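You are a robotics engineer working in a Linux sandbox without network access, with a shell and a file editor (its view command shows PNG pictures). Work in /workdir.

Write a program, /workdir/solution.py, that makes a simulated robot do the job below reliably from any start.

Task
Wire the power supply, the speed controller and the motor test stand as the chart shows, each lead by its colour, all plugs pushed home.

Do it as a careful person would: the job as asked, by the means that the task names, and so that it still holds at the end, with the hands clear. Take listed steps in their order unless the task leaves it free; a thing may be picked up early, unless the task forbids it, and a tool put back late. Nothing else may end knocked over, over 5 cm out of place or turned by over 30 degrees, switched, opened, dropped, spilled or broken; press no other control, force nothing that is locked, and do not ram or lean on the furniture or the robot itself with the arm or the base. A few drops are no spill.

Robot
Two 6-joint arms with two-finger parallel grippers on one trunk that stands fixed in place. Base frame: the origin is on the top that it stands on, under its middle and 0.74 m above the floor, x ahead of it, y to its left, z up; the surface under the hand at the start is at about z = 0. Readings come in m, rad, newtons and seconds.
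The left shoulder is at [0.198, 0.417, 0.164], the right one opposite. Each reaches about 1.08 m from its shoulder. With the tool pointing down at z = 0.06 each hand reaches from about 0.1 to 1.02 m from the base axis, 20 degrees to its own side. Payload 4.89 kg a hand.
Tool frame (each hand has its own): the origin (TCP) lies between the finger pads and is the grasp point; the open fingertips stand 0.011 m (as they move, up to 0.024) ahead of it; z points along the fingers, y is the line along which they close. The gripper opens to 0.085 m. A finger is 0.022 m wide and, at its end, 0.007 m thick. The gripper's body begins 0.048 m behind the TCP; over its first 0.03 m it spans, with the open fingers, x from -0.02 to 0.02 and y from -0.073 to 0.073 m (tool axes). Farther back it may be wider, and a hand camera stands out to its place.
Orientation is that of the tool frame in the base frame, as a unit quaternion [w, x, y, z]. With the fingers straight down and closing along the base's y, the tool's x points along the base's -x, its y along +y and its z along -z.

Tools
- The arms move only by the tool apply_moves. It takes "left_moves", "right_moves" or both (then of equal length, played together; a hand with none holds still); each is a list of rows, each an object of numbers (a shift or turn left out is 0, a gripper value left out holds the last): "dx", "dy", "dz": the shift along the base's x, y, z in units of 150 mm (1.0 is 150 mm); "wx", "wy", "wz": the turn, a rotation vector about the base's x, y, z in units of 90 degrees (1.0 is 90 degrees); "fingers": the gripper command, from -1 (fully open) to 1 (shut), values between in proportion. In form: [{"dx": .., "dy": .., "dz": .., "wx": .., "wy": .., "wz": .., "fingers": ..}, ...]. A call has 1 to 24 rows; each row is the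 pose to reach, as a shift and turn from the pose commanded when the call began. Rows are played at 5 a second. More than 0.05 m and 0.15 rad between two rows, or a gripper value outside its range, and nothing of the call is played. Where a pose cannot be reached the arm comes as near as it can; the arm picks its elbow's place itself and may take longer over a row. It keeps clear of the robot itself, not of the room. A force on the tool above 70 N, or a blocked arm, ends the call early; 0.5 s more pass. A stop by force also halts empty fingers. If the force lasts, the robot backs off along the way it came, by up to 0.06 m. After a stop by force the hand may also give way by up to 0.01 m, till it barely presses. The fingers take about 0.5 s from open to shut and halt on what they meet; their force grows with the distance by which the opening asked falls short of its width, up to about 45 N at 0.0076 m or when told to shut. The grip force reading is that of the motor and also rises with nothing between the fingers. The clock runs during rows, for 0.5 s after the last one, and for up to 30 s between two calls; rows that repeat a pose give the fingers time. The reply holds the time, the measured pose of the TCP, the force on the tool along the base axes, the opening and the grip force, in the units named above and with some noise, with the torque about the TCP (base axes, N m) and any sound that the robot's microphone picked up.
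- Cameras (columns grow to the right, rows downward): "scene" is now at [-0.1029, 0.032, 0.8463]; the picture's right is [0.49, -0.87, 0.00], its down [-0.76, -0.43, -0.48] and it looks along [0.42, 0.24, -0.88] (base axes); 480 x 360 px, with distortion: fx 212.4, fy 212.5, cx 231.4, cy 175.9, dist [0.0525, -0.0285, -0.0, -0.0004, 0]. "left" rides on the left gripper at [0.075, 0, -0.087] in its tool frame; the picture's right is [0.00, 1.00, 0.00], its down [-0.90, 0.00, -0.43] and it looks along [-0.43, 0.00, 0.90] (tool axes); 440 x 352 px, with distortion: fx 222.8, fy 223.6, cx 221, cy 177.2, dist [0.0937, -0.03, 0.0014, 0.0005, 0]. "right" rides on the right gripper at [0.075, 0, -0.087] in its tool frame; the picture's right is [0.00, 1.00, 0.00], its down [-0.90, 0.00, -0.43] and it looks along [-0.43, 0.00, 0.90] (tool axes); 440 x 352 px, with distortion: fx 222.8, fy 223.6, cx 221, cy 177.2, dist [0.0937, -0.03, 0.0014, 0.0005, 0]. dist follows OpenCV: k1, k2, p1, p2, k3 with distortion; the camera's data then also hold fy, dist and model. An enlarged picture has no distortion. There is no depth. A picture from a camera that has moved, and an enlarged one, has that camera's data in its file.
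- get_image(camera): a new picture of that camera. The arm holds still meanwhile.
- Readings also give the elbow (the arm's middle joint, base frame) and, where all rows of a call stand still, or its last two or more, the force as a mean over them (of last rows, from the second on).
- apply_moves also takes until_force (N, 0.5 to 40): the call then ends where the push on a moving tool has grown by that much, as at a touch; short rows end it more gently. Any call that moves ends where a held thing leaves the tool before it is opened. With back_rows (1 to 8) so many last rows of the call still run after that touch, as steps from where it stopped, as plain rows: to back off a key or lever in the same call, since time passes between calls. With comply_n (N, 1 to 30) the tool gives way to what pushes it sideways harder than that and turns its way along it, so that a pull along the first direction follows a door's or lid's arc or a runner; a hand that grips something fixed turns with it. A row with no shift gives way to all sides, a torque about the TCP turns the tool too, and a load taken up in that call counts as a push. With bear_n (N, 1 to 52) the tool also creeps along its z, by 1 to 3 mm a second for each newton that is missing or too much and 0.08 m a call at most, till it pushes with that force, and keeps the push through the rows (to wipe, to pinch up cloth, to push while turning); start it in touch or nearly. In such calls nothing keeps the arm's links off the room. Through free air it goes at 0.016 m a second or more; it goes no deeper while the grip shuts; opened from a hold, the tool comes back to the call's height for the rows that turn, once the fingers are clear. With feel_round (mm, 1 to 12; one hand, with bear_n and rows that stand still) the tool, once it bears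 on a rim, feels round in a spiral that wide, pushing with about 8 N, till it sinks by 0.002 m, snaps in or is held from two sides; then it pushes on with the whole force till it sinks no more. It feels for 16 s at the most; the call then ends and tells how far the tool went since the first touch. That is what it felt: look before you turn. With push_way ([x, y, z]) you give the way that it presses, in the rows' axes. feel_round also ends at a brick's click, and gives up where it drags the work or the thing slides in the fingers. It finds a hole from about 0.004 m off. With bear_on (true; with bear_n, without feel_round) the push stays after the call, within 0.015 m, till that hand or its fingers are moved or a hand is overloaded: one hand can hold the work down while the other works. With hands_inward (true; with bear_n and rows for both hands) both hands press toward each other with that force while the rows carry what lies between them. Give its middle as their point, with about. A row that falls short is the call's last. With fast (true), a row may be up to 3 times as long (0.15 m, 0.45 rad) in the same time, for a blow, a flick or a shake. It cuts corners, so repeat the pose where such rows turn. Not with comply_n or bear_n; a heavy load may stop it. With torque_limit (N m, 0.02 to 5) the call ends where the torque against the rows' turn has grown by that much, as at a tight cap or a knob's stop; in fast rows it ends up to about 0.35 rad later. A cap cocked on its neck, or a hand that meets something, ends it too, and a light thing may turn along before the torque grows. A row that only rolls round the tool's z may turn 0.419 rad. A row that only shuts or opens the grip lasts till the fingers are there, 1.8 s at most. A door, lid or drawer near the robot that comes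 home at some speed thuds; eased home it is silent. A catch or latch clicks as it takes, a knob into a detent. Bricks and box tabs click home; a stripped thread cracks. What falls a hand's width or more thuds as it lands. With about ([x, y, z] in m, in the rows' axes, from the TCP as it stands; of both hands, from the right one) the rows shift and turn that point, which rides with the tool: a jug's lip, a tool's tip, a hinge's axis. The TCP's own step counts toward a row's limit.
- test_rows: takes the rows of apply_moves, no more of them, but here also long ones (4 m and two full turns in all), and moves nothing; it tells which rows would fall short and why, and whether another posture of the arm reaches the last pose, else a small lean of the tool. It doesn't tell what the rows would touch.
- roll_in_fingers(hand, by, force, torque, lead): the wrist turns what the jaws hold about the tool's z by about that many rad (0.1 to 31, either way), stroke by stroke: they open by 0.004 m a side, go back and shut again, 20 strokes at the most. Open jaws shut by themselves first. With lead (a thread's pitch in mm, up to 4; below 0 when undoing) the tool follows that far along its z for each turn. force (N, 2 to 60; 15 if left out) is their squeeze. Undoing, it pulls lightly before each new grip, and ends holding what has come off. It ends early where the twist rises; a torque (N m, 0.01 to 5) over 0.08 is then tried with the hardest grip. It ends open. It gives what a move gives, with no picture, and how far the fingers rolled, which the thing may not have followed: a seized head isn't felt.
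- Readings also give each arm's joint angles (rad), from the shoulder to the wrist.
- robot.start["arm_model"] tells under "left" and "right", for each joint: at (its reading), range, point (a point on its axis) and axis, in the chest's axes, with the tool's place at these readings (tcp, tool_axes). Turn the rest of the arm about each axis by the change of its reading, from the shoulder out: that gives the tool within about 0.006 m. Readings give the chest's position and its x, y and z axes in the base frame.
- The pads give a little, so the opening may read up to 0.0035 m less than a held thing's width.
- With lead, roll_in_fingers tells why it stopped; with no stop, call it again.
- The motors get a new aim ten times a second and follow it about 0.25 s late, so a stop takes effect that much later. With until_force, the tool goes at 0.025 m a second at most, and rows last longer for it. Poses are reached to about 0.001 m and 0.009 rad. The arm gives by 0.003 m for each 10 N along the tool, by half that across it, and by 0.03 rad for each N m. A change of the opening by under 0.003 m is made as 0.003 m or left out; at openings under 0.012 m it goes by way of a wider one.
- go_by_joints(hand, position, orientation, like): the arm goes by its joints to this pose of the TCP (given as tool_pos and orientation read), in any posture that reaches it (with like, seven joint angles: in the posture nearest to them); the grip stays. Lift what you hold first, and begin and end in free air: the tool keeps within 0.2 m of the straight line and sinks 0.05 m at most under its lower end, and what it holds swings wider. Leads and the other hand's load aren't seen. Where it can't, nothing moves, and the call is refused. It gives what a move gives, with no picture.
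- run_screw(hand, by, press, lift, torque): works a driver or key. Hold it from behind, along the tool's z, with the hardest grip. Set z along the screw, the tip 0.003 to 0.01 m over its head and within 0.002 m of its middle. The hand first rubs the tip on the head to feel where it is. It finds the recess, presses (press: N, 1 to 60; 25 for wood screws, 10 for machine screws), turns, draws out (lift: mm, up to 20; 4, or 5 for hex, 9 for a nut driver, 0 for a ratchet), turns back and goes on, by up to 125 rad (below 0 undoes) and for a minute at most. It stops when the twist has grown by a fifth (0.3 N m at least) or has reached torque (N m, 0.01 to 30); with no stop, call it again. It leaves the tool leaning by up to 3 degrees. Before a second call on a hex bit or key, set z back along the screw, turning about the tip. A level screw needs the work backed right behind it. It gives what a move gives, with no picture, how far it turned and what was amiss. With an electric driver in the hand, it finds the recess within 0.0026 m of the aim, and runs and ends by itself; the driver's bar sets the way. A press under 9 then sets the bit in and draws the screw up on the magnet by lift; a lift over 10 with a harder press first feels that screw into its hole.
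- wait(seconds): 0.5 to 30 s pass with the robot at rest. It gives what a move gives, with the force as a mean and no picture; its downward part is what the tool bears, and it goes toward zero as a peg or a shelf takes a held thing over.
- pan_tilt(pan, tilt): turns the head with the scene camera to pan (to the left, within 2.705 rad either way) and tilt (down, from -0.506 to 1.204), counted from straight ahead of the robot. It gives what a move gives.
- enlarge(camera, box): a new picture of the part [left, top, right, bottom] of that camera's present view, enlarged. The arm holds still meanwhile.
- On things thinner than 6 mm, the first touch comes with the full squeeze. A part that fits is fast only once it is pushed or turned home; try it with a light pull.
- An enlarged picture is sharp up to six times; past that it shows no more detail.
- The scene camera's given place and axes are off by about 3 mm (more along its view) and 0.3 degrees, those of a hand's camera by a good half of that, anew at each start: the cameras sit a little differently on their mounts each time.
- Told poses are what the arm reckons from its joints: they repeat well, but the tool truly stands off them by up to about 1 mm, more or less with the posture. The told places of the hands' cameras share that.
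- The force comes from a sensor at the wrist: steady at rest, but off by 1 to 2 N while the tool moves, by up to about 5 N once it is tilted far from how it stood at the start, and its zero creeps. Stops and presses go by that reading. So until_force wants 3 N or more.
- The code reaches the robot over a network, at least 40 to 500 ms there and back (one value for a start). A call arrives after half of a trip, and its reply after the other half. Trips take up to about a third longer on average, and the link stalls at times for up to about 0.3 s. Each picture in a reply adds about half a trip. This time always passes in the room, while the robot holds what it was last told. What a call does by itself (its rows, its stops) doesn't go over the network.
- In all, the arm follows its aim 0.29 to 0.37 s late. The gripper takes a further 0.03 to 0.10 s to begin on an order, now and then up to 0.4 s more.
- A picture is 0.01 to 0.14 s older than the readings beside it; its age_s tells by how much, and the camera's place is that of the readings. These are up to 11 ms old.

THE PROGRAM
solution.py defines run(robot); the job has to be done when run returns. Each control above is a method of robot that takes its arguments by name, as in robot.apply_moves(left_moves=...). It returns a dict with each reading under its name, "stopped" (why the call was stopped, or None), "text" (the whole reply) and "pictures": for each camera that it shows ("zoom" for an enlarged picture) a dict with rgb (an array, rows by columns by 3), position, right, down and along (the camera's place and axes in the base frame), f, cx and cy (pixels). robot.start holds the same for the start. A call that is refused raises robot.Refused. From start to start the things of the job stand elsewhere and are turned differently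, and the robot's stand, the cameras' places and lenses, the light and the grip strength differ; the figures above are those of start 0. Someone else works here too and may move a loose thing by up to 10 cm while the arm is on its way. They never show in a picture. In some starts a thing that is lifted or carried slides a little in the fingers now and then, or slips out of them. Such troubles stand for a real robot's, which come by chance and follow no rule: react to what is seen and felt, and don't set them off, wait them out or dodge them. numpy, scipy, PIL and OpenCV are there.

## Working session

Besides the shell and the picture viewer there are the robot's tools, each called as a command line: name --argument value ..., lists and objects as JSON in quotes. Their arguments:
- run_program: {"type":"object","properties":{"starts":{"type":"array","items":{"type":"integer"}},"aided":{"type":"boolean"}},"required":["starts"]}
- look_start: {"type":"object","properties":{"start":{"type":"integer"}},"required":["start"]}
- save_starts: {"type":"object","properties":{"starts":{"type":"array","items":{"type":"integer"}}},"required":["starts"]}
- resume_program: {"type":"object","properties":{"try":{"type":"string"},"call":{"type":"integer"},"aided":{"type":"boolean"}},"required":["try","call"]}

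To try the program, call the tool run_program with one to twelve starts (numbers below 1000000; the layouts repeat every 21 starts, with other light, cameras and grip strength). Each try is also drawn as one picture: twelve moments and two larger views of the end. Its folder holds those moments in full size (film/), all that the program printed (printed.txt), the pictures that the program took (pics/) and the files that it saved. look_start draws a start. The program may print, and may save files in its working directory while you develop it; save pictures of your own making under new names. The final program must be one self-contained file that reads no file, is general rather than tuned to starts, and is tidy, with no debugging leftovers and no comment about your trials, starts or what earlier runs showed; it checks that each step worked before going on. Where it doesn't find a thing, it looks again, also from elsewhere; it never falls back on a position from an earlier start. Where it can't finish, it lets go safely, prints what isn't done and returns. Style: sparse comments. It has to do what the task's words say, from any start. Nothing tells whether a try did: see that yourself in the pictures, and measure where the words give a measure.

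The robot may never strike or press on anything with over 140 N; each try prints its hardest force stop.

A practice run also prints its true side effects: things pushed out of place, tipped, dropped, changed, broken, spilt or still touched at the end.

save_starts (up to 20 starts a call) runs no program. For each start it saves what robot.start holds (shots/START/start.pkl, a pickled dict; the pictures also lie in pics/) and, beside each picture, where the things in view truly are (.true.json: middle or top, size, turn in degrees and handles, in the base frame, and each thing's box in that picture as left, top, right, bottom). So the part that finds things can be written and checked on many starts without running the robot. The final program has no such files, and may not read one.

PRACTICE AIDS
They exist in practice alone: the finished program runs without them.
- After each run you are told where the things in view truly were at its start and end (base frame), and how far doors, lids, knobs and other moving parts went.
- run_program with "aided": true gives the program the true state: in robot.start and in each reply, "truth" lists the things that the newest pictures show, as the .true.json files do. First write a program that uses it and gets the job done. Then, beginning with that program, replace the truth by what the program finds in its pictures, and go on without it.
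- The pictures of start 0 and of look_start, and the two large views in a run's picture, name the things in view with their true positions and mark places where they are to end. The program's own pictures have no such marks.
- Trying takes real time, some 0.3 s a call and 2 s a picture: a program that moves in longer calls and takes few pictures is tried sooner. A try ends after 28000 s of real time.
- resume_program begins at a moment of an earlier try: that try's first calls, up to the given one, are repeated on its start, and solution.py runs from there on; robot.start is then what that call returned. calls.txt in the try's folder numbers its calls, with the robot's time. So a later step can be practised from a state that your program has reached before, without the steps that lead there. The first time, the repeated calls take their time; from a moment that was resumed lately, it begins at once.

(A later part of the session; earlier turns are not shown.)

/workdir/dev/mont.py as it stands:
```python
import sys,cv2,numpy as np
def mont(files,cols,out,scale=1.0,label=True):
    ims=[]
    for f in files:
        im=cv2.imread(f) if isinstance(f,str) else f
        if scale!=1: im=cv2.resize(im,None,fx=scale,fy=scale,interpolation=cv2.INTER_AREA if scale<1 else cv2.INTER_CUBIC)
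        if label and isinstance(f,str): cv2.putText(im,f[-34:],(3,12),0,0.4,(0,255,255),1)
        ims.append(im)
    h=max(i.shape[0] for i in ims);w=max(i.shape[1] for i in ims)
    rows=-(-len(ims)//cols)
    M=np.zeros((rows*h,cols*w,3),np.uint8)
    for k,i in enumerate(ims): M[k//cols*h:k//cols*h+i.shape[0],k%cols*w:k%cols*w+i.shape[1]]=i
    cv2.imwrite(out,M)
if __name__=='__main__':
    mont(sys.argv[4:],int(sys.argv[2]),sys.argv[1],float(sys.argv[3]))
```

```bash
cd /workdir; cat dev/pic.py; for d in runs/039_*; do echo == $d; grep "CHOSE\|LAY\|SETBACK\|DOUBT\|DRAW\|limit\|SNAG\|SWEEP\|leant\|pop\|shoved" $d/log.txt | cut -c1-170; done
```

```text
import glob,re,sys
from mont import mont
def pic(run,call):
    calls=[l.split() for l in open(f'/workdir/runs/{run}/calls.txt') if re.match(r'\d',l)]
    en=[int(c[0]) for c in calls if c[-1]=='enlarge']
    z=sorted(glob.glob(f'/workdir/runs/{run}/pics/*_zoom.png'),key=lambda f:int(f.split('/')[-1].split('_')[0]))
    return z[en.index(call)] if call>0 else z[call]
if __name__=='__main__':
    fs=[]
    for a in sys.argv[3:]:
        if '_' in a: run=a
        else: fs.append(pic(run,int(a)))
    mont(fs,int(sys.argv[1]),'/workdir/dev/m1.png',float(sys.argv[2]))
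== runs/039_start101
CHOSE red (0.03, array([ 0.3844, -0.1723]), 0)
      shoved -2.1 True
LAY [0.3549 0.2391 0.006 ] -90.07000310825457
      shoved 4.0 True
CHOSE blue (0.07, array([0.3879, 0.1516]), 0)
      shoved 3.9 True
      shoved 3.6 True
CHOSE white (0.01, array([0.438 , 0.2878]), 0)
      shoved 4.2 True
      shoved -0.6 True
CHOSE black (0.33, array([0.3172, 0.2892]), 343)
      shoved 3.2 True
      shoved 3.5 True
CHOSE yellow None
DRAW [0.3019 0.1561 0.024  1.8292 0.    ] to [0.3547 0.1392 0.006 ] -1
CHOSE yellow (0.0, array([0.4065, 0.1809]), 0)
      shoved 3.9 True
      shoved 3.8 True
== runs/039_start84
CHOSE red (0.0, array([0.385 , 0.0519]), 0)
      shoved 4.0 True
      shoved -0.5 True
CHOSE black (0.02, array([0.3281, 0.4317]), 0)
SWEEP supply - [-1.     -0.0004  0.    ] [-0.054 -0.     0.   ]
SWEEP supply - [ 0.0004 -1.      0.    ] [ 0.    -0.046  0.   ]
      shoved 4.1 True
      shoved -0.6 True
CHOSE blue (0.0, array([0.4913, 0.2181]), 360)
      shoved 4.3 True
LAY [0.3556 0.0595 0.006 ] -89.97434846415507
      shoved 2.8 True
CHOSE white (0.0, array([0.4163, 0.3317]), 0)
      shoved 3.1 True
      shoved 3.6 True
CHOSE yellow (0.0, array([0.311 , 0.3224]), 0)
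      shoved 3.9 True
LAY [0.3756 0.0145 0.006 ] -89.97434846415507
      shoved 2.9 True
== runs/039_start85
CHOSE red (0.0, array([ 0.3895, -0.1374]), 0)
SWEEP controller + [-1.      0.0003  0.    ] [-0.054  0.     0.   ]
SWEEP controller + [-0.0003 -1.      0.    ] [-0.    -0.054  0.   ]
      shoved 3.7 True
SETBACK the fingers do not hold the red lead alone
CHOSE red (2.72, array([0.3529, 0.296 ]), 320)
SETBACK the fingers do not hold the red lead alone
CHOSE red (2.72, array([0.3563, 0.2972]), 320)
LAY [0.3751 0.2897 0.006 ] -90.01628239029944
      shoved 4.3 True
CHOSE blue (0.02, array([0.3931, 0.4327]), 0)
      shoved -0.4 True
CHOSE white (0.01, array([0.3621, 0.3605]), 0)
      shoved 3.1 True
      shoved 4.0 True
CHOSE yellow (0.0, array([0.3184, 0.3083]), 360)
      shoved -2.8 True
LAY [0.3552 0.5097 0.006 ] 89.98371760970056
      shoved -1.1 True
CHOSE black (0.48, array([0.3071, 0.3743]), 337)
      shoved 3.6 True
      shoved 3.4 True
== runs/039_start86
CHOSE red (0.02, array([0.3659, 0.1905]), 0)
      shoved 3.8 True
CHOSE blue (0.02, array([0.4088, 0.0915]), 0)
      shoved 0.9 True
LAY [0.3533 0.258  0.006 ] 89.896491652055
      shoved 3.6 True
CHOSE white (0.0, array([0.3381, 0.4016]), 0)
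      shoved 4.2 True
      shoved 3.2 True
CHOSE black (0.68, array([0.3012, 0.4098]), 337)
      shoved 3.0 True
      shoved -0.4 True
CHOSE yellow None
SETBACK the yellow lead is not within reach
CHOSE yellow None
SETBACK the yellow lead is not within reach
CHOSE yellow None
SETBACK the yellow lead is not within reach
CHOSE yellow None
SETBACK the yellow lead is not within reach
CHOSE yellow None
SETBACK the yellow lead is not within reach
CHOSE yellow None
DRAW [0.2587 0.1776 0.024  1.1887 0.    ] to [0.3333 0.2482 0.006 ] 1
SETBACK the fingers do not hold the yellow lead alone
CHOSE yellow None
SETBACK the yellow lead is not within reach
CHOSE yellow None
SETBACK the yellow lead is not within reach
CHOSE yellow None
SETBACK the yellow lead is not within reach
CHOSE yellow None
SETBACK the yellow lead is not within reach
CHOSE yellow None
DRAW [0.2591 0.18   0.024  1.1849 0.    ] to [0.3333 0.2482 0.006 ] 1
CHOSE yellow (0.0, array([0.4332, 0.0915]), 360)
      shoved -0.6 True
LAY [0.3537 0.4782 0.006 ] 89.896491652055
      shoved 2.6 True
== runs/039_start87
CHOSE red (0.0, array([ 0.4504, -0.0649]), 0)
      shoved 3.8 True
CHOSE black (0.55, array([0.3077, 0.4053]), 331)
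      shoved 3.1 True
LAY [0.3544 0.2938 0.006 ] -89.99099405002869
      shoved 3.7 True
CHOSE blue (0.32, array([0.3961, 0.2027]), 0)
      shoved 3.2 True
LAY [0.3544 0.4838 0.006 ] 90.00900594997131
      shoved 4.5 True
CHOSE white (0.0, array([0.3801, 0.3875]), 0)
      shoved 3.2 False
SWEEP C [-1.     -0.0002  0.    ] [-0.054 -0.     0.   ]
      shoved -0.4 True
      shoved 3.6 True
CHOSE yellow None
DRAW [0.2995 0.2518 0.024  1.8401 0.    ] to [0.3544 0.2388 0.006 ] -1
CHOSE yellow (0.0, array([0.2859, 0.5428]), 0)
      shoved 3.4 True
LAY [0.3744 0.5288 0.006 ] 90.00900594997131
335 close_on<take mv5 7s t927.0 p[0.3783 0.5126 0.0254] 76/45 j6 -2.19 F[-0.3 -0.4 -2. ] T[ 0.24 -0.19 -0.01] w0.0276 g0  the left forearm leant on something, up to 6 N
336 close_on<take mv5 39s t934.6 p[0.3784 0.5125 0.0256] 76/45 j6 -2.19 F[-1.6 -0.3  1.5] T[ 0.28 -0.28 -0.11] w0.0120 g30  the left forearm leant on something, up to 5 N
      shoved 3.6 True
== runs/039_start88
CHOSE black (0.0, array([0.3253, 0.4421]), 0)
      shoved -1.3 True
      shoved 4.0 True
CHOSE red (0.03, array([ 0.4137, -0.0251]), 0)
      shoved 3.6 True
      shoved 4.0 True
CHOSE blue (0.0, array([0.4058, 0.1792]), 0)
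      shoved 4.0 True
      shoved 3.2 True
CHOSE white (0.0, array([0.367 , 0.4319]), 0)
      shoved -2.0 True
LAY [0.3551 0.4893 0.006 ] 89.93738739153312
      shoved 4.2 True
CHOSE yellow (0.0, array([0.3318, 0.3431]), 0)
      shoved -0.2 True
LAY [0.3552 0.5793 0.006 ] 89.93738739153312
      shoved -0.8 True
== runs/039_start89
CHOSE red (0.0, array([ 0.3804, -0.0351]), 0)
      shoved 4.2 True
CHOSE blue (0.25, array([0.3988, 0.5581]), 0)
      shoved 3.6 True
LAY [0.3547 0.5353 0.006 ] 90.0546604751702
CHOSE white (0.0, array([0.4388, 0.7788]), 0)
      shoved 3.0 True
LAY [0.3547 0.5203 0.006 ] 90.0546604751702
CHOSE yellow (0.3, array([0.3097, 0.3825]), 17)
LAY [0.3747 0.5804 0.006 ] 90.0546604751702
CHOSE black (0.89, array([0.3025, 0.4564]), 326)
261 take<second_end mv16 19s t774.2 p[0.3244 0.5356 0.1357] 312/45 j6 0.63 F[ 0.6 -1.1  1.3] T[0.22 0.1  0.06] w0.0848 g0  the left upper arm leant on something, up to 7 
263 close_on<take mv3 11s t775.9 p[0.3425 0.5018 0.0598] 307/45 j6 0.67 F[ 0.8 -1.   1.2] T[0.23 0.1  0.04] w0.0240 g0  the left upper arm leant on something, up to 6 N
      shoved 3.1 True
== runs/039_start90
CHOSE red (0.0, array([0.4242, 0.001 ]), 0)
LAY [0.3535 0.5799 0.006 ] -89.9042226188142
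      shoved 3.3 True
CHOSE blue (0.04, array([0.4037, 0.2513]), 0)
      shoved 3.2 True
      shoved 3.4 True
CHOSE white (0.17, array([0.4294, 0.8271]), 354)
      shoved 3.2 True
LAY [0.3536 0.4904 0.006 ] 90.0957773811858
      shoved 3.9 True
CHOSE yellow (0.2, array([0.318 , 0.3424]), 349)
      shoved 4.1 True
CHOSE black (0.42, array([0.3054, 0.4711]), 337)
SWEEP supply - [-1.     -0.0017  0.    ] [-0.054  -0.0001  0.    ]
SWEEP supply - [ 0.0017 -1.      0.    ] [ 0.0001 -0.046   0.    ]
      shoved 4.3 True
== runs/039_start91
CHOSE red (0.0, array([ 0.3768, -0.2018]), 0)
SWEEP controller + [-1.      0.0002  0.    ] [-0.054  0.     0.   ]
SWEEP controller + [-0.0002 -1.      0.    ] [-0.    -0.044  0.   ]
SWEEP controller + [ 1.     -0.0002 -0.    ] [ 0.054 -0.     0.   ]
SWEEP controller + [0.0002 1.     0.    ] [0.    0.054 0.   ]
      shoved 2.9 False
SWEEP controller + [-1.      0.0002  0.    ] [-0.054  0.     0.   ]
      shoved 0.5 True
SETBACK the fingers do not hold the red lead alone
CHOSE red (3.0, array([0.3236, 0.1912]), 180)
SETBACK the fingers do not hold the red lead alone
CHOSE red (4.2, array([0.3239, 0.1887]), 180)
110 close_on<take mv5 6s t255.3 p[0.3115 0.2105 0.029 ] 120/-0 j6 -0.78 F[-0.4  0.1  1.7] T[ 0.04 -0.02  0.01] w0.0175 g0 stopped in row 5 (left hand): the force on the t
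SETBACK the arm was held up
CHOSE red (2.89, array([0.3236, 0.1886]), 180)
123 unplug<wire_next mv10 14s t285.2 p[0.2438 0.3374 0.0958] 350/-45 j6 2.97 F[ 0.  -1.2 -0.4] T[ 0.08 -0.02 -0.08] w0.0116 g41  heard: pop stops so far: 1, the hardest a
      shoved 3.7 True
LAY [0.3552 0.1899 0.006 ] -90.01430772141735
      shoved 3.0 True
CHOSE blue (0.0, array([0.3917, 0.3862]), 0)
      shoved 4.3 True
LAY [0.3552 0.1599 0.006 ] 89.98569227858265
      shoved 3.7 True
CHOSE black (0.36, array([0.3227, 0.6391]), 17)
      shoved 4.0 True
      shoved 3.7 True
CHOSE white (0.0, array([0.3324, 0.2784]), 0)
      shoved 4.0 True
CHOSE yellow (0.2, array([0.3033, 0.1166]), 0)
      shoved 0.5 True
      shoved 3.8 True
== runs/039_start92
CHOSE red (0.0, array([ 0.3776, -0.3766]), 0)
      shoved 4.5 True
      shoved 3.4 True
CHOSE blue (0.0, array([0.4125, 0.2279]), 0)
      shoved 4.5 True
      shoved 0.3 True
CHOSE white (0.05, array([0.3587, 0.3416]), 0)
      shoved 4.9 True
      shoved 0.4 True
CHOSE yellow (0.0, array([ 0.3714, -0.0286]), 360)
      shoved 3.6 True
      shoved 4.2 True
CHOSE black (0.7, array([0.3013, 0.0767]), 337)
      shoved 4.2 True
      shoved 4.2 True
== runs/039_start93
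CHOSE black (0.0, array([0.4284, 0.6378]), 0)
      shoved 3.8 True
      shoved 3.3 True
CHOSE red (0.0, array([0.4606, 0.3411]), 0)
      shoved 1.8 False
SWEEP controller + [-1.     -0.0008  0.    ] [-0.054 -0.     0.   ]
      shoved 1.3 False
SETBACK the red plug does not go home in controller +
CHOSE blue (0.14, array([0.4077, 0.1162]), 0)
      shoved 3.8 True
LAY [0.3947 0.2607 0.006 ] 90.04569875881684
      shoved 4.3 True
CHOSE red (0.1, array([0.3421, 0.3833]), 0)
SETBACK 54.4 is not a number from 1 to 52
DOUBT {np.int64(2)}
SETBACK the red plug has slipped
CHOSE white (0.2, array([0.3933, 0.3592]), 0)
      shoved 3.6 True
      shoved 3.3 True
CHOSE yellow (0.0, array([ 0.3917, -0.1282]), 0)
      shoved 3.6 True
      shoved 3.0 True
CHOSE red (0.1, array([0.3351, 0.3286]), 6)
DRAW [0.3724 0.3647 0.024  2.6152 0.    ] to [0.3746 0.3106 0.006 ] 1
CHOSE red (0.0, array([ 0.3684, -0.0385]), 0)
      shoved 3.8 True
SETBACK the red plug is not where it should be
CHOSE red (0.5, array([0.3342, 0.1762]), 337)
      shoved 3.7 True
== runs/039_start99
CHOSE red (0.0, array([ 0.4339, -0.1254]), 0)
      shoved 3.8 True
      shoved 3.0 True
CHOSE blue (0.02, array([0.4036, 0.0756]), 0)
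      shoved 4.5 True
SETBACK the fingers do not hold the blue lead alone
CHOSE blue (1.37, array([0.3624, 0.2977]), 180)
LAY [0.3547 0.2893 0.006 ] 89.96233639182348
      shoved 4.0 True
CHOSE white (0.0, array([0.3858, 0.3118]), 0)
      shoved 4.1 True
CHOSE black (0.5, array([0.3031, 0.3973]), 337)
      shoved 3.7 True
      shoved 3.5 True
CHOSE yellow (0.49, array([0.324 , 0.3058]), 23)
      shoved -0.2 True
LAY [0.3549 0.4791 0.006 ] 89.96233639182348
      shoved 0.2 True
```

```bash
cd /workdir/dev; python3 pic.py 6 .62 $(for s in 99 101 88 84 85 86; do echo 039_start$s -3 -2 -1; done); cp m1.png m2.png; python3 pic.py 6 .62 $(for s in 87 89 90 91 92 93; do echo 039_start$s -3 -2 -1; done)
```

```text
(no output)
```

View /workdir/dev/m2.png

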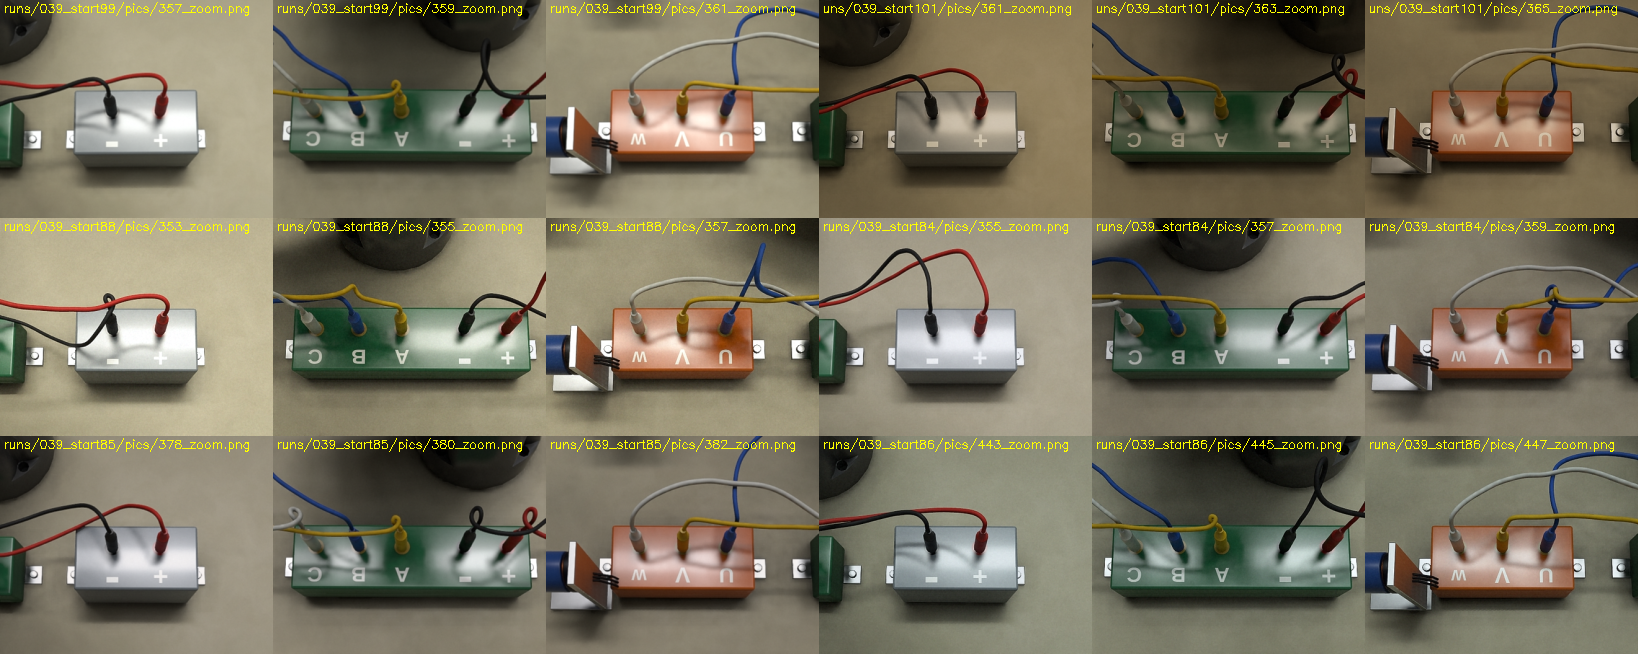

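View /workdir/dev/m1.png

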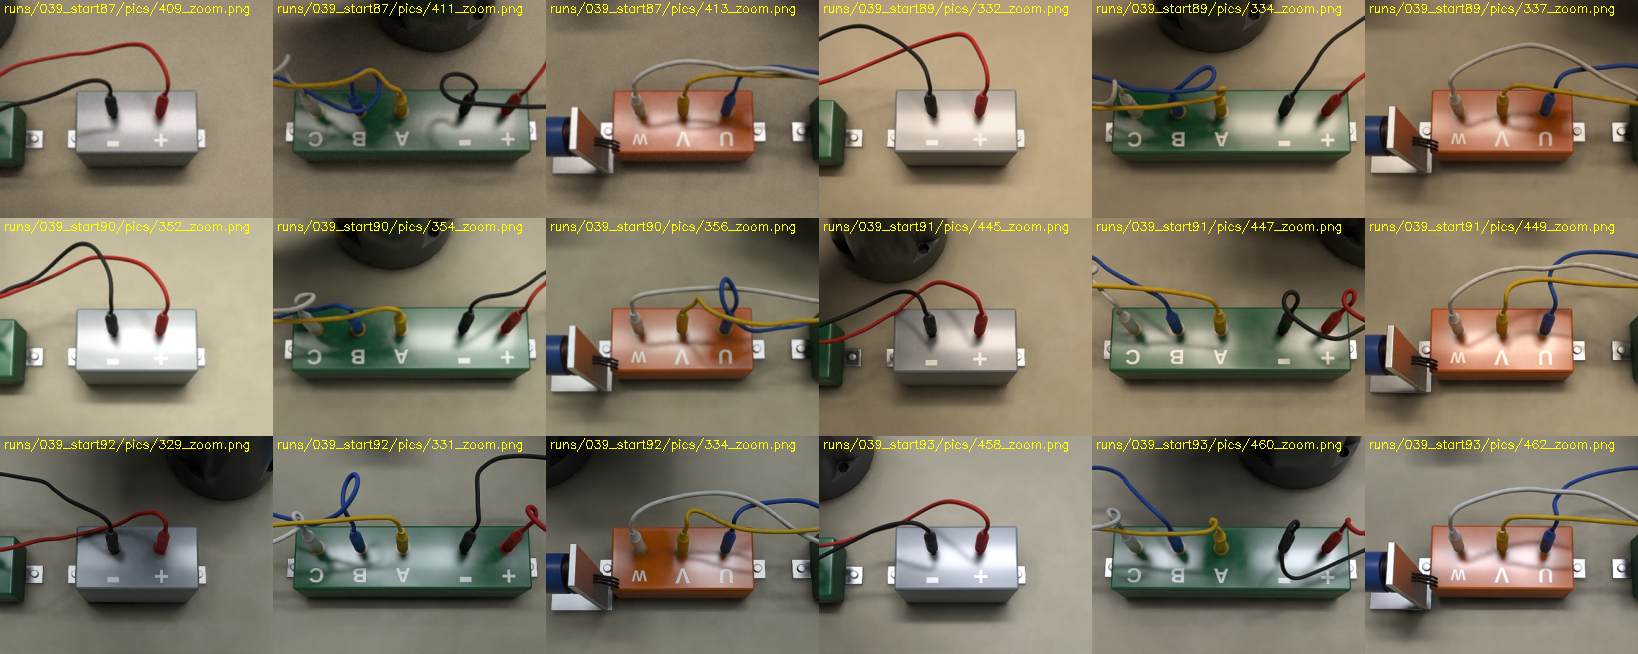

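```bash
cd /workdir; L(){ awk -v a=$2 -v b=$3 '{if($1+0>0&&$0!~/^ {6}/) f=($1>=a&&$1<=b)} f' runs/$1/log.txt | grep -v "^STATE" | cut -c1-175; }; grep -n "SETBACK\|CHOSE" runs/039_start93/log.txt | cut -c1-80; L 039_start93 72 135
```

```text
31:CHOSE black (0.0, array([0.4284, 0.6378]), 0)
105:CHOSE red (0.0, array([0.4606, 0.3411]), 0)
171:SETBACK the red plug does not go home in controller +
192:CHOSE blue (0.14, array([0.4077, 0.1162]), 0)
279:CHOSE red (0.1, array([0.3421, 0.3833]), 0)
304:SETBACK 54.4 is not a number from 1 to 52
316:SETBACK the red plug has slipped
333:CHOSE white (0.2, array([0.3933, 0.3592]), 0)
403:CHOSE yellow (0.0, array([ 0.3917, -0.1282]), 0)
473:CHOSE red (0.1, array([0.3351, 0.3286]), 6)
495:CHOSE red (0.0, array([ 0.3684, -0.0385]), 0)
527:SETBACK the red plug is not where it should be
536:CHOSE red (0.5, array([0.3342, 0.1762]), 337)
 72 take<wire_next mv16 9s t189.9 p[0.4522 0.2828 0.1351] 82/45 j6 -1.19 F[1.7 0.1 1.1] T[-0.11  0.18  0.15] w0.0853 g0  
 73 look_close<take enlarge 1s 
      close [0.4603 0.3407 0.006 ] 84.0 1.8 off [-0.0003 -0.0004] (0.05, array([84., 45.]))
 74 close_on<take mv3 3s t191.6 p[0.4571 0.3114 0.0603] 84/45 j6 -1.25 F[1.2 0.6 0.7] T[-0.12  0.15  0.12] w0.0239 g0  
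 75 close_on<take mv5 4s t193.4 p[0.4573 0.3111 0.0254] 84/45 j6 -1.25 F[2.1 0.5 4.2] T[-0.06  0.33  0.27] w0.0239 g0  
 76 close_on<take mv5 9s t196.3 p[0.4575 0.311  0.0256] 84/45 j6 -1.24 F[1.1 1.2 4.7] T[-0.07  0.27  0.21] w0.0120 g37  
LANDING 0.56 controller + [0.3647 0.2521 0.006 ] -47.945507179824496 -45.0
 77 first_end<wire_next mv13 76s t211.8 p[0.4241 0.3119 0.3587] 84/45 j6 -1.20 F[1.9 0.2 0.2] T[-0.05  0.2   0.16] w0.0120 g37  
 78 first_end<wire_next mv19 24s t216.4 p[0.4068 0.206  0.36  ] 198/-2 j6 0.53 F[0.2 0.4 0. ] T[-0.05  0.03  0.01] w0.0120 g37  
 79 first_end<wire_next mv19 34s t221.0 p[0.3905 0.1086 0.3531] 304/-45 j6 2.87 F[ 1.2 -0.3  0. ] T[0.06 0.09 0.1 ] w0.0120 g38  
 80 first_end<wire_next mv16 31s t225.0 p[0.4153 0.3722 0.2363] 344/-45 j6 2.88 F[-0.8 -0.3 -1.5] T[ 0.14 -0.02 -0.02] w0.0120 g38  
 81 first_end<wire_next mv16 34s t229.0 p[0.2434 0.4407 0.0939] 360/-45 j6 2.82 F[-1.2 -1.  -1.8] T[ 0.2   0.01 -0.06] w0.0120 g37  
 82 sight<seat enlarge 1s 
      held [-0.  -0.3  1.5  1.5] 0.88 ring [ 0.  -0.4  2. ] 0.71
 83 enter<seat mv4 12s t231.4 p[0.2433 0.4407 0.0852] 360/-45 j6 2.82 F[-1.5 -0.9 -2. ] T[ 0.21  0.02 -0.07] w0.0120 g38  
 84 enter<seat mv5 13s t233.2 p[0.2438 0.4411 0.0775] 360/-45 j6 2.82 F[-1.  -1.5  1.5] T[ 0.24  0.03 -0.1 ] w0.0120 g37  
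      tip [-0.4  0.5 -4.7] depth 0.0
 85 push<seat mv5 13s t235.0 p[0.2439 0.4409 0.0694] 360/-46 j6 2.82 F[-2.6 -0.9 10.4] T[0.11 0.26 0.02] w0.0120 g37  
 86 push<seat mv5 13s t236.8 p[0.2446 0.4409 0.0673] 360/-46 j6 2.83 F[-1.2 -3.6 21.4] T[ 0.19  0.48 -0.04] w0.0120 g38  
 87 push<seat mv5 10s t238.6 p[0.2446 0.4407 0.0636] 360/-46 j6 2.83 F[-0.9 -1.5 21.8] T[ 0.13  0.4  -0.01] w0.0120 g37  
      tip [  0.1   0.2 -18.4] False
 88 shove<seat mv2 12s t240.8 p[0.2447 0.4407 0.0639] 360/-46 j6 2.83 F[-1.9 -1.3 -1.3] T[ 0.21 -0.1  -0.07] w0.0183 g0  
 89 shove<seat mv3 3s t242.2 p[0.2433 0.4407 0.0729] 360/-45 j6 2.81 F[-0.9 -0.6 -1.9] T[ 0.15  0.05 -0.02] w0.0183 g0  
 90 shove<seat mv10 10s t245.0 p[0.2328 0.4412 0.0905] 360/-20 j6 2.55 F[-0.6 -0.1 -0.7] T[ 0.05 -0.09  0.02] w0.0183 g0  
 91 shove<seat mv5 11s t247.2 p[0.2328 0.4411 0.0905] 360/-20 j6 2.55 F[-0.9 -1.1 -0.8] T[ 0.09 -0.07  0.  ] w0.0076 g40  
 92 push<shove mv5 14s t249.0 p[0.2348 0.4414 0.0886] 360/-20 j6 2.55 F[-0.2 -3.2 23.7] T[0.07 0.22 0.05] w0.0076 g41  
 93 push<shove mv5 15s t250.8 p[0.2348 0.4415 0.0886] 360/-20 j6 2.55 F[-0.3 -7.2 30.9] T[-0.04  0.23  0.06] w0.0076 g41  
 94 push<shove mv5 14s t252.6 p[0.235  0.4414 0.0885] 360/-21 j6 2.55 F[-2.7 -8.7 40.6] T[-0.05  0.36  0.06] w0.0076 g41  
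 95 push<shove mv5 16s t254.3 p[0.235  0.4413 0.0885] 360/-21 j6 2.55 F[-1.9 -6.3 43. ] T[-0.06  0.35  0.07] w0.0076 g41  
      shoved 1.8 False
 96 leave<seat mv2 13s t256.6 p[0.2355 0.4411 0.0895] 360/-21 j6 2.56 F[-1.  -0.8 -0.9] T[ 0.14 -0.12 -0.01] w0.0239 g0  
 97 leave<seat mv6 11s t261.2 p[0.264  0.4409 0.1586] 360/-20 j6 2.62 F[-0.6  0.  -1.5] T[ 0.04 -0.04  0.04] w0.0239 g0  
 98 unplug<seat mv5 3s t263.0 p[0.2934 0.442  0.1156] 360/-45 j6 2.86 F[-1.4 -0.9 -1.6] T[ 0.18 -0.03 -0.04] w0.0239 g0  
 99 unplug<seat mv9 6s t265.6 p[0.2433 0.4401 0.0667] 360/-45 j6 2.82 F[-0.8 -0.9 -1.9] T[ 0.18  0.06 -0.03] w0.0239 g0  
100 unplug<seat mv5 9s t268.3 p[0.2434 0.4402 0.0667] 360/-45 j6 2.81 F[-1.2 -0.6 -1.6] T[ 0.16  0.02 -0.03] w0.0120 g38  
101 unplug<seat mv10 19s t271.1 p[0.2431 0.4417 0.0964] 360/-45 j6 2.82 F[-1.4 -1.2 -2.7] T[ 0.21  0.06 -0.07] w0.0116 g37  
102 sight<seat enlarge 1s 
      held [-2.9 -0.5  1.5 -1.1] 0.87 ring [ 0.  -0.3  2.4] 0.71
SWEEP controller + [-1.     -0.0008  0.    ] [-0.054 -0.     0.   ]
103 sweep<seat mv20 61s t281.0 p[0.2434 0.4407 0.0944] 360/-45 j6 2.82 F[-1.9 -0.5 -0.9] T[ 0.14 -0.17  0.  ] w0.0116 g38  
104 sight<seat enlarge 1s 
      held [-3.1 -0.4  1.5 -0.8] 0.87 ring [ 0.  -0.3  2.3] 0.71
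105 enter<seat mv4 14s t283.5 p[0.2438 0.4395 0.0826] 360/-45 j6 2.82 F[-1.4 -0.7 -1.4] T[ 0.16 -0.06 -0.02] w0.0116 g38  
106 enter<seat mv5 13s t285.3 p[0.2437 0.44   0.0746] 360/-45 j6 2.82 F[-3.8  1.5  0.4] T[ 0.34  0.15 -0.13] w0.0116 g38  
      tip [-0.5  0.2 -4.8] depth 0.0
107 push<seat mv5 16s t287.1 p[0.2437 0.4402 0.0671] 360/-46 j6 2.82 F[-5.8  1.3 12.9] T[ 0.25  0.24 -0.12] w0.0116 g38  
108 push<seat mv5 12s t288.9 p[0.2438 0.4401 0.0657] 360/-46 j6 2.83 F[-7.1  0.7 22.7] T[ 0.32  0.51 -0.17] w0.0116 g38  
109 push<seat mv5 10s t290.7 p[0.2441 0.4404 0.0632] 360/-46 j6 2.83 F[-3.4  1.  22.2] T[ 0.26  0.46 -0.13] w0.0116 g38  
110 push<seat mv5 10s t292.5 p[0.2441 0.4401 0.061 ] 360/-46 j6 2.83 F[-6.2  0.4 34.1] T[ 0.19  0.43 -0.12] w0.0116 g38  
      tip [ -0.4   0.1 -18.2] False
111 shove<seat mv2 14s t294.5 p[0.2441 0.4401 0.0611] 360/-46 j6 2.83 F[-1.6 -1.2 -1.9] T[ 0.21 -0.02 -0.05] w0.0176 g0  
112 shove<seat mv3 10s t295.9 p[0.2437 0.4398 0.0674] 360/-45 j6 2.82 F[-0.8 -1.4 -2.4] T[ 0.22  0.11 -0.12] w0.0176 g0  
113 shove<seat mv10 15s t298.7 p[0.2328 0.4405 0.0908] 360/-20 j6 2.55 F[ 0.  -1.  -1.4] T[ 0.17  0.04 -0.02] w0.0176 g0  
114 shove<seat mv5 18s t301.1 p[0.2328 0.4405 0.0908] 360/-20 j6 2.55 F[ 0.  -0.5 -1.5] T[ 0.17  0.05 -0.01] w0.0071 g34  
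115 push<shove mv5 16s t302.9 p[0.2338 0.441  0.0888] 360/-20 j6 2.55 F[-3.1 -4.6 26.9] T[0.1  0.19 0.02] w0.0076 g34  
116 push<shove mv5 13s t304.7 p[0.2338 0.4411 0.0888] 360/-20 j6 2.55 F[-4.7 -5.4 33.4] T[0.02 0.27 0.03] w0.0076 g34  
117 push<shove mv5 13s t306.5 p[0.2339 0.4411 0.0887] 360/-21 j6 2.55 F[-5.2 -5.7 36.8] T[-0.01  0.34  0.05] w0.0076 g34  
118 push<shove mv5 16s t308.3 p[0.2341 0.4411 0.0884] 360/-21 j6 2.55 F[-6.7 -6.6 43.2] T[-0.02  0.39  0.05] w0.0076 g35  
      shoved 1.3 False
119 leave<seat mv2 14s t310.6 p[0.2345 0.4407 0.0903] 360/-21 j6 2.56 F[-0.4 -0.1 -1.2] T[ 0.05 -0.01  0.03] w0.0244 g0  
120 leave<seat mv6 14s t315.2 p[0.2643 0.4405 0.1585] 360/-20 j6 2.62 F[-0.9 -0.8 -1.6] T[ 0.15 -0.07 -0.02] w0.0244 g0  
121 unplug<seat mv5 4s t317.0 p[0.2933 0.4417 0.1165] 360/-45 j6 2.86 F[-1.5 -1.3 -2.1] T[ 0.22  0.01 -0.07] w0.0244 g0  
122 unplug<seat mv9 8s t319.6 p[0.243  0.4403 0.0662] 360/-45 j6 2.81 F[-1.1 -1.2 -1.2] T[ 0.21 -0.03 -0.07] w0.0244 g0  
123 unplug<seat mv5 8s t322.2 p[0.243  0.4403 0.0662] 360/-45 j6 2.81 F[-1.2 -1.  -1.4] T[ 0.17  0.   -0.06] w0.0120 g36  
124 unplug<seat mv10 15s t325.0 p[0.2432 0.4408 0.0975] 360/-45 j6 2.82 F[-0.5 -1.3 -2.5] T[ 0.22  0.13 -0.09] w0.0120 g36  
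SETBACK the red plug does not go home in controller +
125 set_down<let_go mv4 12s t327.2 p[0.2425 0.4412 0.1271] 360/-45 j6 2.82 F[-0.7 -1.2 -1.8] T[ 0.2   0.05 -0.07] w0.0120 g36  
126 set_down<let_go mv24 34s t333.5 p[0.3073 0.3839 0.1313] 205/7 j6 0.01 F[-0.8 -0.5 -0.2] T[ 0.11 -0.1   0.01] w0.0120 g36  
127 set_down<let_go mv23 45s t341.9 p[0.3549 0.372  0.0379] 90/45 j6 -1.20 F[ 2.3 -0.1  0.9] T[-0.07  0.23  0.25] w0.0120 g36  
128 leave<let_go mv2 5s t343.3 p[0.3549 0.372  0.0378] 90/45 j6 -1.20 F[2.2 0.  0.8] T[-0.08  0.22  0.24] w0.0237 g0  
129 leave<let_go mv6 9s t347.9 p[0.3555 0.3086 0.1008] 90/45 j6 -0.99 F[ 2.  -0.3  0.1] T[0.03 0.22 0.19] w0.0237 g0  
130 look_from<survey mv15 7s t351.8 p[0.4066 0.0205 0.3071] 180/5 j6 0.58 F[ 0.1  0.3 -0.2] T[-0.01  0.01  0.02] w0.0853 g0  
131 survey<wire_next enlarge 1s 
132 look_from<survey mv11 7s t355.3 p[0.4065 0.3404 0.3066] 180/5 j6 -0.15 F[-0.2 -0.3 -0.1] T[ 0.06 -0.06  0.02] w0.0853 g0  
133 survey<wire_next enlarge 1s 
134 look_from<survey mv11 6s t359.1 p[0.4065 0.6613 0.3071] 180/5 j6 -0.89 F[ 0.5 -0.3  0.3] T[0.04 0.04 0.02] w0.0853 g0  
135 survey<wire_next enlarge 1s 
      red [0.3509 0.2372] 305 1.67 [0.8]
      red [0.3446 0.3879] 135 1.4 [0.2]
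      blue [0.3944 0.4835] 93 1.47 [0.2]
      blue [0.4077 0.1162] 268 1.25 [0.14]
      white [0.3932 0.3591] 277 1.55 [0.69]
      white [0.3581 0.7253] 95 1.38 [0.42]
      yellow [0.329  0.2351] 98 1.57 [0.2]
      yellow [ 0.3916 -0.1288] 279 1.55 [0.0]
CHOSE blue (0.14, array([0.4077, 0.1162]), 0)
```

```bash
cd /workdir; sed -n '279,316p;495,580p' runs/039_start93/log.txt | grep -v STATE | cut -c1-190
```

```text
CHOSE red (0.1, array([0.3421, 0.3833]), 0)
198 take<wire_next mv12 10s t541.2 p[0.3855 0.3428 0.1346] 137/45 j6 -0.48 F[ 0.7 -0.9 -1.2] T[0.22 0.15 0.  ] w0.0853 g0  
199 look_close<take enlarge 2s 
      close [0.3418 0.383  0.006 ] 135.0 1.43 off [-0.0003 -0.0003] (0.1, array([135.,  45.]))
200 close_on<take mv3 5s t543.0 p[0.3626 0.3625 0.0599] 136/45 j6 -0.51 F[ 0.8 -1.1 -0.6] T[0.23 0.1  0.01] w0.0239 g0  
201 close_on<take mv5 6s t544.8 p[0.3625 0.3624 0.0253] 135/45 j6 -0.52 F[ 0.  -0.7 -0.4] T[0.27 0.15 0.  ] w0.0239 g0  
202 close_on<take mv5 31s t552.0 p[0.3626 0.3623 0.0256] 135/45 j6 -0.52 F[ 0.5 -1.  -1.1] T[ 0.24  0.13 -0.01] w0.0120 g41  
LANDING 0.46 controller + [0.3647 0.2521 0.006 ] -47.945507179824496 -45.0
203 first_end<wire_next mv12 123s t567.5 p[0.3647 0.3619 0.3595] 135/45 j6 -0.52 F[ 0.2 -0.6 -1.7] T[0.22 0.12 0.  ] w0.0120 g41  
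204 first_end<wire_next mv16 38s t571.5 p[0.378  0.2299 0.3596] 223/-2 j6 0.93 F[-0.2  0.4 -0.2] T[-0.05 -0.02  0.01] w0.0120 g40  
205 first_end<wire_next mv16 31s t575.5 p[0.3911 0.1084 0.3537] 304/-45 j6 2.87 F[ 0.9 -0.7 -1.4] T[0.21 0.15 0.06] w0.0120 g41  
206 first_end<wire_next mv16 42s t579.4 p[0.4137 0.3723 0.2356] 344/-45 j6 2.89 F[-1.  -1.6 -1.9] T[ 0.3   0.02 -0.15] w0.0120 g41  
207 first_end<wire_next mv16 30s t583.5 p[0.2442 0.441  0.0945] 360/-45 j6 2.82 F[-1.7 -1.9 -1.9] T[ 0.27 -0.02 -0.13] w0.0120 g40  
208 sight<seat enlarge 2s 
      held [-12.1  -1.1 -15.7   2.3] 0.66 ring [-0.  -0.4  2.3] 0.71
209 enter<seat mv7 24s t586.7 p[0.2471 0.4405 0.0756] 360/-54 j6 2.89 F[ 5.2 -1.6 19.4] T[ 0.18  0.34 -0.09] w0.0120 g40  
210 enter<seat mv5 20s t588.5 p[0.249  0.4406 0.0726] 360/-54 j6 2.89 F[10.4 -1.5 21.5] T[ 0.23  0.22 -0.12] w0.0120 g41  
      tip [5.  0.6 5.3] depth 0.0
211 enter<seat mv5 23s t590.3 p[0.2471 0.4407 0.0653] 360/-54 j6 2.89 F[ 6.  -1.7 11.6] T[ 0.22  0.33 -0.1 ] w0.0116 g40  
      tip [ 3.1  0.7 -2. ] depth 0.0
212 enter<seat mv5 31s t592.1 p[0.2461 0.4405 0.0597] 360/-54 j6 2.89 F[ 0.5  0.1 30.9] T[ 0.24  0.45 -0.06] w0.0116 g41  
      tip [ 1.9  0.5 -7.4] depth 0.0
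213 push<seat mv5 34s t593.9 p[0.2462 0.4405 0.0596] 360/-55 j6 2.89 F[ 1.7 -2.6 39. ] T[ 0.2   0.49 -0.07] w0.0116 g41  
214 push<seat mv5 35s t595.7 p[0.2463 0.4405 0.0596] 360/-55 j6 2.90 F[ 1.2 -2.5 42.9] T[ 0.19  0.61 -0.03] w0.0116 g40  
215 push<seat mv5 28s t597.5 p[0.2464 0.4405 0.0595] 360/-55 j6 2.90 F[ 0.2 -3.  50.7] T[ 0.2   0.73 -0.06] w0.0116 g41  
SETBACK 54.4 is not a number from 1 to 52
216 set_down<let_go mv4 39s t599.8 p[0.2431 0.4399 0.0764] 360/-53 j6 2.88 F[-1.2 -1.1 -2.2] T[ 0.2   0.08 -0.07] w0.0116 g41  
217 set_down<let_go mv13 79s t605.1 p[0.3143 0.3833 0.1134] 303/9 j6 1.56 F[-0.6  0.7  0.1] T[-0.1  -0.1   0.02] w0.0116 g41  
218 set_down<let_go mv13 69s t612.5 p[0.3541 0.3201 0.0378] 270/45 j6 0.71 F[-5.3  0.2  3.6] T[ 0.06 -0.37  0.38] w0.0116 g41  
219 leave<let_go mv2 12s t613.9 p[0.354  0.3199 0.0366] 270/45 j6 0.71 F[-3.8 -0.7  0.8] T[ 0.2  -0.41  0.42] w0.0237 g0  
220 leave<let_go mv6 23s t618.4 p[0.3551 0.3843 0.1006] 270/45 j6 0.55 F[-4.1 -0.2  1. ] T[ 0.16 -0.47  0.45] w0.0237 g0  
DOUBT {np.int64(2)}
221 unplug<replug mv18 17s t622.9 p[0.2944 0.4402 0.1165] 360/-45 j6 2.86 F[-1.4 -1.5 -1.7] T[ 0.25 -0.02 -0.13] w0.0237 g0  
222 unplug<replug mv9 17s t625.5 p[0.2449 0.4406 0.0664] 360/-45 j6 2.82 F[-0.2 -0.8 -1.7] T[ 0.19  0.1  -0.04] w0.0237 g0  
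223 unplug<replug mv5 79s t641.8 p[0.245  0.4406 0.0664] 360/-45 j6 2.82 F[-0.3 -0.8 -1.6] T[ 0.17  0.07 -0.05] w0.0000 g33  
224 unplug<replug mv10 10s t644.6 p[0.2438 0.4415 0.0974] 360/-45 j6 2.82 F[-1.7 -1.9 -2.3] T[ 0.29  0.03 -0.15] w0.0000 g33  
SETBACK the red plug has slipped
CHOSE red (0.0, array([ 0.3684, -0.0385]), 0)
353 take<wire_next mv20 10s t1029.5 p[ 0.4239 -0.0189  0.1356] 200/45 j6 0.60 F[-1.7 -0.8 -0.9] T[ 0.13 -0.12  0.02] w0.0848 g0  
354 look_close<take enlarge 1s 
      close [ 0.3681 -0.0391  0.006 ] 204.0 1.75 off [-0.0003 -0.0007] (0.03, array([204.,  45.]))
355 close_on<take mv3 3s t1031.2 p[ 0.3951 -0.0266  0.0594] 204/45 j6 0.68 F[-1.9 -1.1 -1.4] T[ 0.18 -0.12  0.03] w0.0239 g0  
356 close_on<take mv5 5s t1033.1 p[ 0.3955 -0.0277  0.0251] 204/45 j6 0.68 F[-2.3 -1.5 -1.4] T[ 0.19 -0.17  0.02] w0.0239 g0  
357 close_on<take mv5 7s t1035.0 p[ 0.3956 -0.0278  0.0251] 204/45 j6 0.68 F[-2.5 -1.5 -1.5] T[ 0.19 -0.17  0.02] w0.0120 g40  
LANDING 0.36 controller + [0.3547 0.2451 0.006 ] -50.695340060157875 -45.0
358 first_end<wire_next mv12 79s t1050.7 p[ 0.3948 -0.0272  0.3599] 204/45 j6 0.68 F[-2.6 -1.4 -2.2] T[ 0.17 -0.13  0.01] w0.0120 g41  
359 first_end<wire_next mv22 25s t1055.9 p[0.381  0.1071 0.3534] 304/-45 j6 2.88 F[ 0.9 -1.4 -0.8] T[0.23 0.1  0.02] w0.0120 g40  
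360 first_end<wire_next mv16 20s t1060.0 p[0.4045 0.3737 0.2361] 344/-45 j6 2.88 F[-0.2 -0.9 -2. ] T[ 0.24  0.12 -0.06] w0.0120 g40  
361 first_end<wire_next mv16 18s t1063.9 p[0.2436 0.4406 0.0943] 360/-45 j6 2.82 F[-1.1 -1.5 -2.2] T[ 0.24  0.03 -0.11] w0.0120 g41  
362 sight<seat enlarge 1s 
      held [-0.1  0.2 -2.   1.5] 0.72 ring [ 0.  -0.5  2.1] 0.71
363 enter<seat mv4 8s t1066.5 p[0.2427 0.441  0.0853] 360/-45 j6 2.81 F[-1.3 -0.7 -1.6] T[ 0.17 -0.03  0.  ] w0.0120 g41  
364 enter<seat mv5 10s t1068.3 p[0.2433 0.4411 0.0775] 360/-45 j6 2.82 F[-1.4 -0.1  0.7] T[ 0.21 -0.02 -0.04] w0.0120 g40  
      tip [ 0.2  0.1 -4.7] depth 0.0
365 push<seat mv5 12s t1070.1 p[0.2436 0.4407 0.0669] 360/-46 j6 2.82 F[-1.3  1.   8.3] T[ 0.31  0.15 -0.12] w0.0120 g41  heard: snap
366 push<seat mv5 11s t1071.9 p[0.244  0.4408 0.0654] 360/-46 j6 2.83 F[-0.2 -1.7 23.5] T[ 0.25  0.54 -0.03] w0.0120 g41  
367 push<seat mv5 12s t1073.7 p[0.2441 0.4406 0.0625] 360/-46 j6 2.83 F[-0.8 -2.5 24.4] T[ 0.25  0.47 -0.09] w0.0120 g40  
      tip [  0.4  -0.4 -19.5] False
368 shove<seat mv2 13s t1075.9 p[0.2441 0.4406 0.0625] 360/-46 j6 2.83 F[-1.2 -1.7 -1.2] T[ 0.26 -0.03 -0.11] w0.0176 g0  
369 shove<seat mv3 8s t1077.3 p[0.243  0.4402 0.071 ] 360/-45 j6 2.82 F[-1.6 -0.6 -2. ] T[ 0.13  0.01 -0.01] w0.0176 g0  
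370 shove<seat mv10 17s t1080.1 p[0.2327 0.4405 0.09  ] 360/-20 j6 2.54 F[ 0.1 -0.7 -2.2] T[ 0.22 -0.01 -0.03] w0.0176 g0  
371 shove<seat mv5 14s t1082.5 p[0.2326 0.4403 0.091 ] 360/-20 j6 2.54 F[-0.3 -1.1 -1.4] T[ 0.16  0.01 -0.01] w0.0064 g40  
372 push<shove mv5 11s t1084.3 p[0.2335 0.4408 0.0907] 360/-21 j6 2.55 F[-5.8 -4.2 24.4] T[0.07 0.37 0.04] w0.0064 g39  
      shoved 3.8 True
373 leave<seat mv2 8s t1086.1 p[0.2336 0.4409 0.0907] 360/-21 j6 2.55 F[-0.1 -0.4 -1.7] T[ 0.15  0.02 -0.02] w0.0239 g0  
374 leave<seat mv6 13s t1090.7 p[0.2641 0.4407 0.1663] 360/-20 j6 2.61 F[ 0.1 -0.3 -1.1] T[0.09 0.04 0.01] w0.0239 g0  
375 take<second_end mv21 10s t1095.8 p[0.3386 0.2995 0.1355] 275/45 j6 0.77 F[-3.6 -0.4  1.1] T[ 0.22 -0.39  0.41] w0.0853 g0  
376 look_close<take enlarge 1s 
SETBACK the red plug is not where it should be
377 look_from<survey mv16 9s t1100.1 p[0.4072 0.0208 0.3067] 180/5 j6 0.58 F[-0.8 -0.6 -0.5] T[ 0.11 -0.11 -0.01] w0.0853 g0  
378 survey<wire_next enlarge 1s 
379 look_from<survey mv10 6s t1103.3 p[0.4062 0.3406 0.3066] 180/5 j6 -0.15 F[-0.1 -0.6 -0.1] T[ 0.12 -0.01  0.02] w0.0853 g0  
380 survey<wire_next enlarge 1s 
381 look_from<survey mv11 7s t1106.7 p[0.4068 0.6608 0.3067] 180/5 j6 -0.90 F[-0.4 -0.7 -0.5] T[ 0.12 -0.08  0.01] w0.0853 g0  
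382 survey<wire_next enlarge 1s 
      red [0.3342 0.1762] 290 1.59 [0.5]
CHOSE red (0.5, array([0.3342, 0.1762]), 337)
383 take<second_end mv15 8s t1110.8 p[0.3289 0.2338 0.1353] 267/45 j6 0.91 F[-3.5  0.3  0.9] T[ 0.13 -0.39  0.39] w0.0853 g0  
384 look_close<take enlarge 1s 
      close [0.3341 0.1756 0.006 ] 290.0 1.8 off [-0.0001 -0.0006] (0.56, array([267.,  45.]))
385 close_on<take mv3 3s t1112.7 p[0.3276 0.2042 0.06  ] 267/45 j6 1.04 F[-3.7 -0.4  0.1] T[ 0.12 -0.42  0.43] w0.0272 g0  
386 close_on<take mv5 4s t1114.5 p[0.3277 0.2036 0.0247] 267/45 j6 1.05 F[-3.3 -0.1  1.7] T[ 0.23 -0.37  0.38] w0.0272 g0  
387 close_on<take mv5 22s t1121.7 p[0.3277 0.2036 0.0248] 267/45 j6 1.04 F[-3.8 -0.3  0.4] T[ 0.11 -0.42  0.44] w0.0116 g36  
388 second_end<wire_next mv3 11s t1123.7 p[0.3273 0.2036 0.0546] 267/45 j6 1.04 F[-4.3 -0.1  0.5] T[ 0.12 -0.48  0.44] w0.0116 g36  
389 second_end<wire_next mv18 62s t1139.1 p[0.3055 0.492  0.2049] 333/-24 j6 2.23 F[ 0.6 -0.7 -1.3] T[ 0.18  0.1  -0.01] w0.0116 g36  
390 second_end<wire_next mv18 56s t1154.0 p[0.2433 0.6301 0.1192] 360/-45 j6 2.45 F[-1.1 -0.4 -2.1] T[0.13 0.02 0.  ] w0.0116 g36  
391 sight<seat enlarge 1s 
      held [ 2.2 -0.2  1.  -0.4] 0.89 ring [-0.   0.5  1.5] 0.71
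392 enter<seat mv4 6s t1156.5 p[0.2435 0.6301 0.1119] 360/-45 j6 2.45 F[-1.8 -1.6 -2.5] T[ 0.25  0.02 -0.1 ] w0.0116 g36  
393 enter<seat mv5 6s t1158.3 p[0.2441 0.6306 0.1041] 360/-45 j6 2.45 F[-1.4 -1.6  3.1] T[ 0.2   0.06 -0.08] w0.0116 g36  
      tip [ 0.2  0.4 -4.8] depth 0.0
394 push<seat mv5 6s t1160.1 p[0.244  0.6299 0.098 ] 360/-45 j6 2.46 F[-1.8 -1.4 11.3] T[ 0.18  0.29 -0.06] w0.0116 g35  
395 push<seat mv5 6s t1161.8 p[0.2446 0.6303 0.0941] 360/-45 j6 2.46 F[-2.3 -1.7 14. ] T[ 0.15  0.41 -0.03] w0.0120 g36  heard: snap
396 push<seat mv5 6s t1163.6 p[0.2447 0.6305 0.0892] 360/-46 j6 2.46 F[-2.6 -2.8 20.4] T[ 0.18  0.5  -0.08] w0.0120 g36  
      tip [  0.5   0.7 -19.6] False
397 shove<seat mv2 5s t1165.4 p[0.2447 0.6304 0.0891] 360/-46 j6 2.46 F[-1.1 -1.5 -2.1] T[ 0.23  0.07 -0.09] w0.0176 g0  
398 shove<seat mv3 3s t1166.8 p[0.2439 0.6297 0.098 ] 360/-45 j6 2.45 F[-1.7 -0.9 -2.1] T[ 0.18 -0.02 -0.05] w0.0176 g0  
399 shove<seat mv10 11s t1169.6 p[0.2332 0.631  0.115 ] 360/-20 j6 2.06 F[-0.9 -1.1 -1.2] T[ 0.21 -0.09 -0.02] w0.0176 g0  
400 shove<seat mv5 17s t1171.9 p[0.2331 0.6306 0.1149] 360/-20 j6 2.06 F[-0.4 -1.3 -1.3] T[ 0.2  -0.01 -0.03] w0.0064 g40  
401 push<shove mv5 17s t1173.7 p[0.2336 0.631  0.1149] 360/-20 j6 2.07 F[-4.1 -7.7 25.2] T[0.02 0.31 0.03] w0.0064 g40  
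      shoved 3.7 True
402 leave<seat mv2 9s t1175.5 p[0.2336 0.6309 0.1149] 360/-20 j6 2.07 F[-0.5 -1.  -1.2] T[ 0.19 -0.04 -0.02] w0.0239 g0  
403 leave<seat mv6 14s t1180.0 p[0.2637 0.6309 0.1908] 360/-20 j6 2.15 F[-0.9 -0.6 -1.4] T[ 0.12 -0.09  0.  ] w0.0239 g0  
404 look_from<empty_sockets mv15 14s t1183.8 p[0.3147 0.6173 0.2045] 267/7 j6 0.38 F[-0.3 -0.5 -0.4] T[ 0.08 -0.04  0.03] w0.0848 g0  
405 look_from<empty_sockets mv14 8s t1187.5 p[0.3621 0.6049 0.2163] 180/32 j6 -0.62 F[-1.6 -0.7 -1.9] T[ 0.15 -0.08 -0.03] w0.0848 g0  
406 empty_sockets<work enlarge 1s 
407 look_from<empty_sockets mv9 4s t1190.3 p[0.3618 0.339  0.1919] 180/32 j6 -0.10 F[-0.5 -0.4 -1.6] T[0.1  0.02 0.01] w0.0848 g0  
408 empty_sockets<work enlarge 1s 
409 look_from<empty_sockets mv9 4s t1193.1 p[0.3625 0.0655 0.1911] 180/32 j6 0.39 F[-0.6 -0.1 -1.5] T[0.09 0.03 0.04] w0.0848 g0  
410 empty_sockets<work enlarge 1s 
411 withdraw<withdraw mv3 3s t1194.8 p[0.3624 0.0654 0.25  ] 180/32 j6 0.39 F[-0.3 -0.8 -1.4] T[ 0.16  0.03 -0.04] w0.0848 g0  
412 look_from<withdraw mv10 5s t1197.6 p[0.3954 0.3409 0.3923] 180/20 j6 -0.13 F[-1.2 -1.  -1.1] T[ 0.18 -0.13 -0.03] w0.0848 g0  
```

```bash
cd /workdir/dev; python3 pic.py 3 1.2 039_start93 82 102 104 $(awk '/^CHOSE red \(0.1, array\(\[0.3421/{f=1} f&&/sight/{print $1; n++} n>=1{exit}' ../runs/039_start93/log.txt)
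```

```text
(no output)
```

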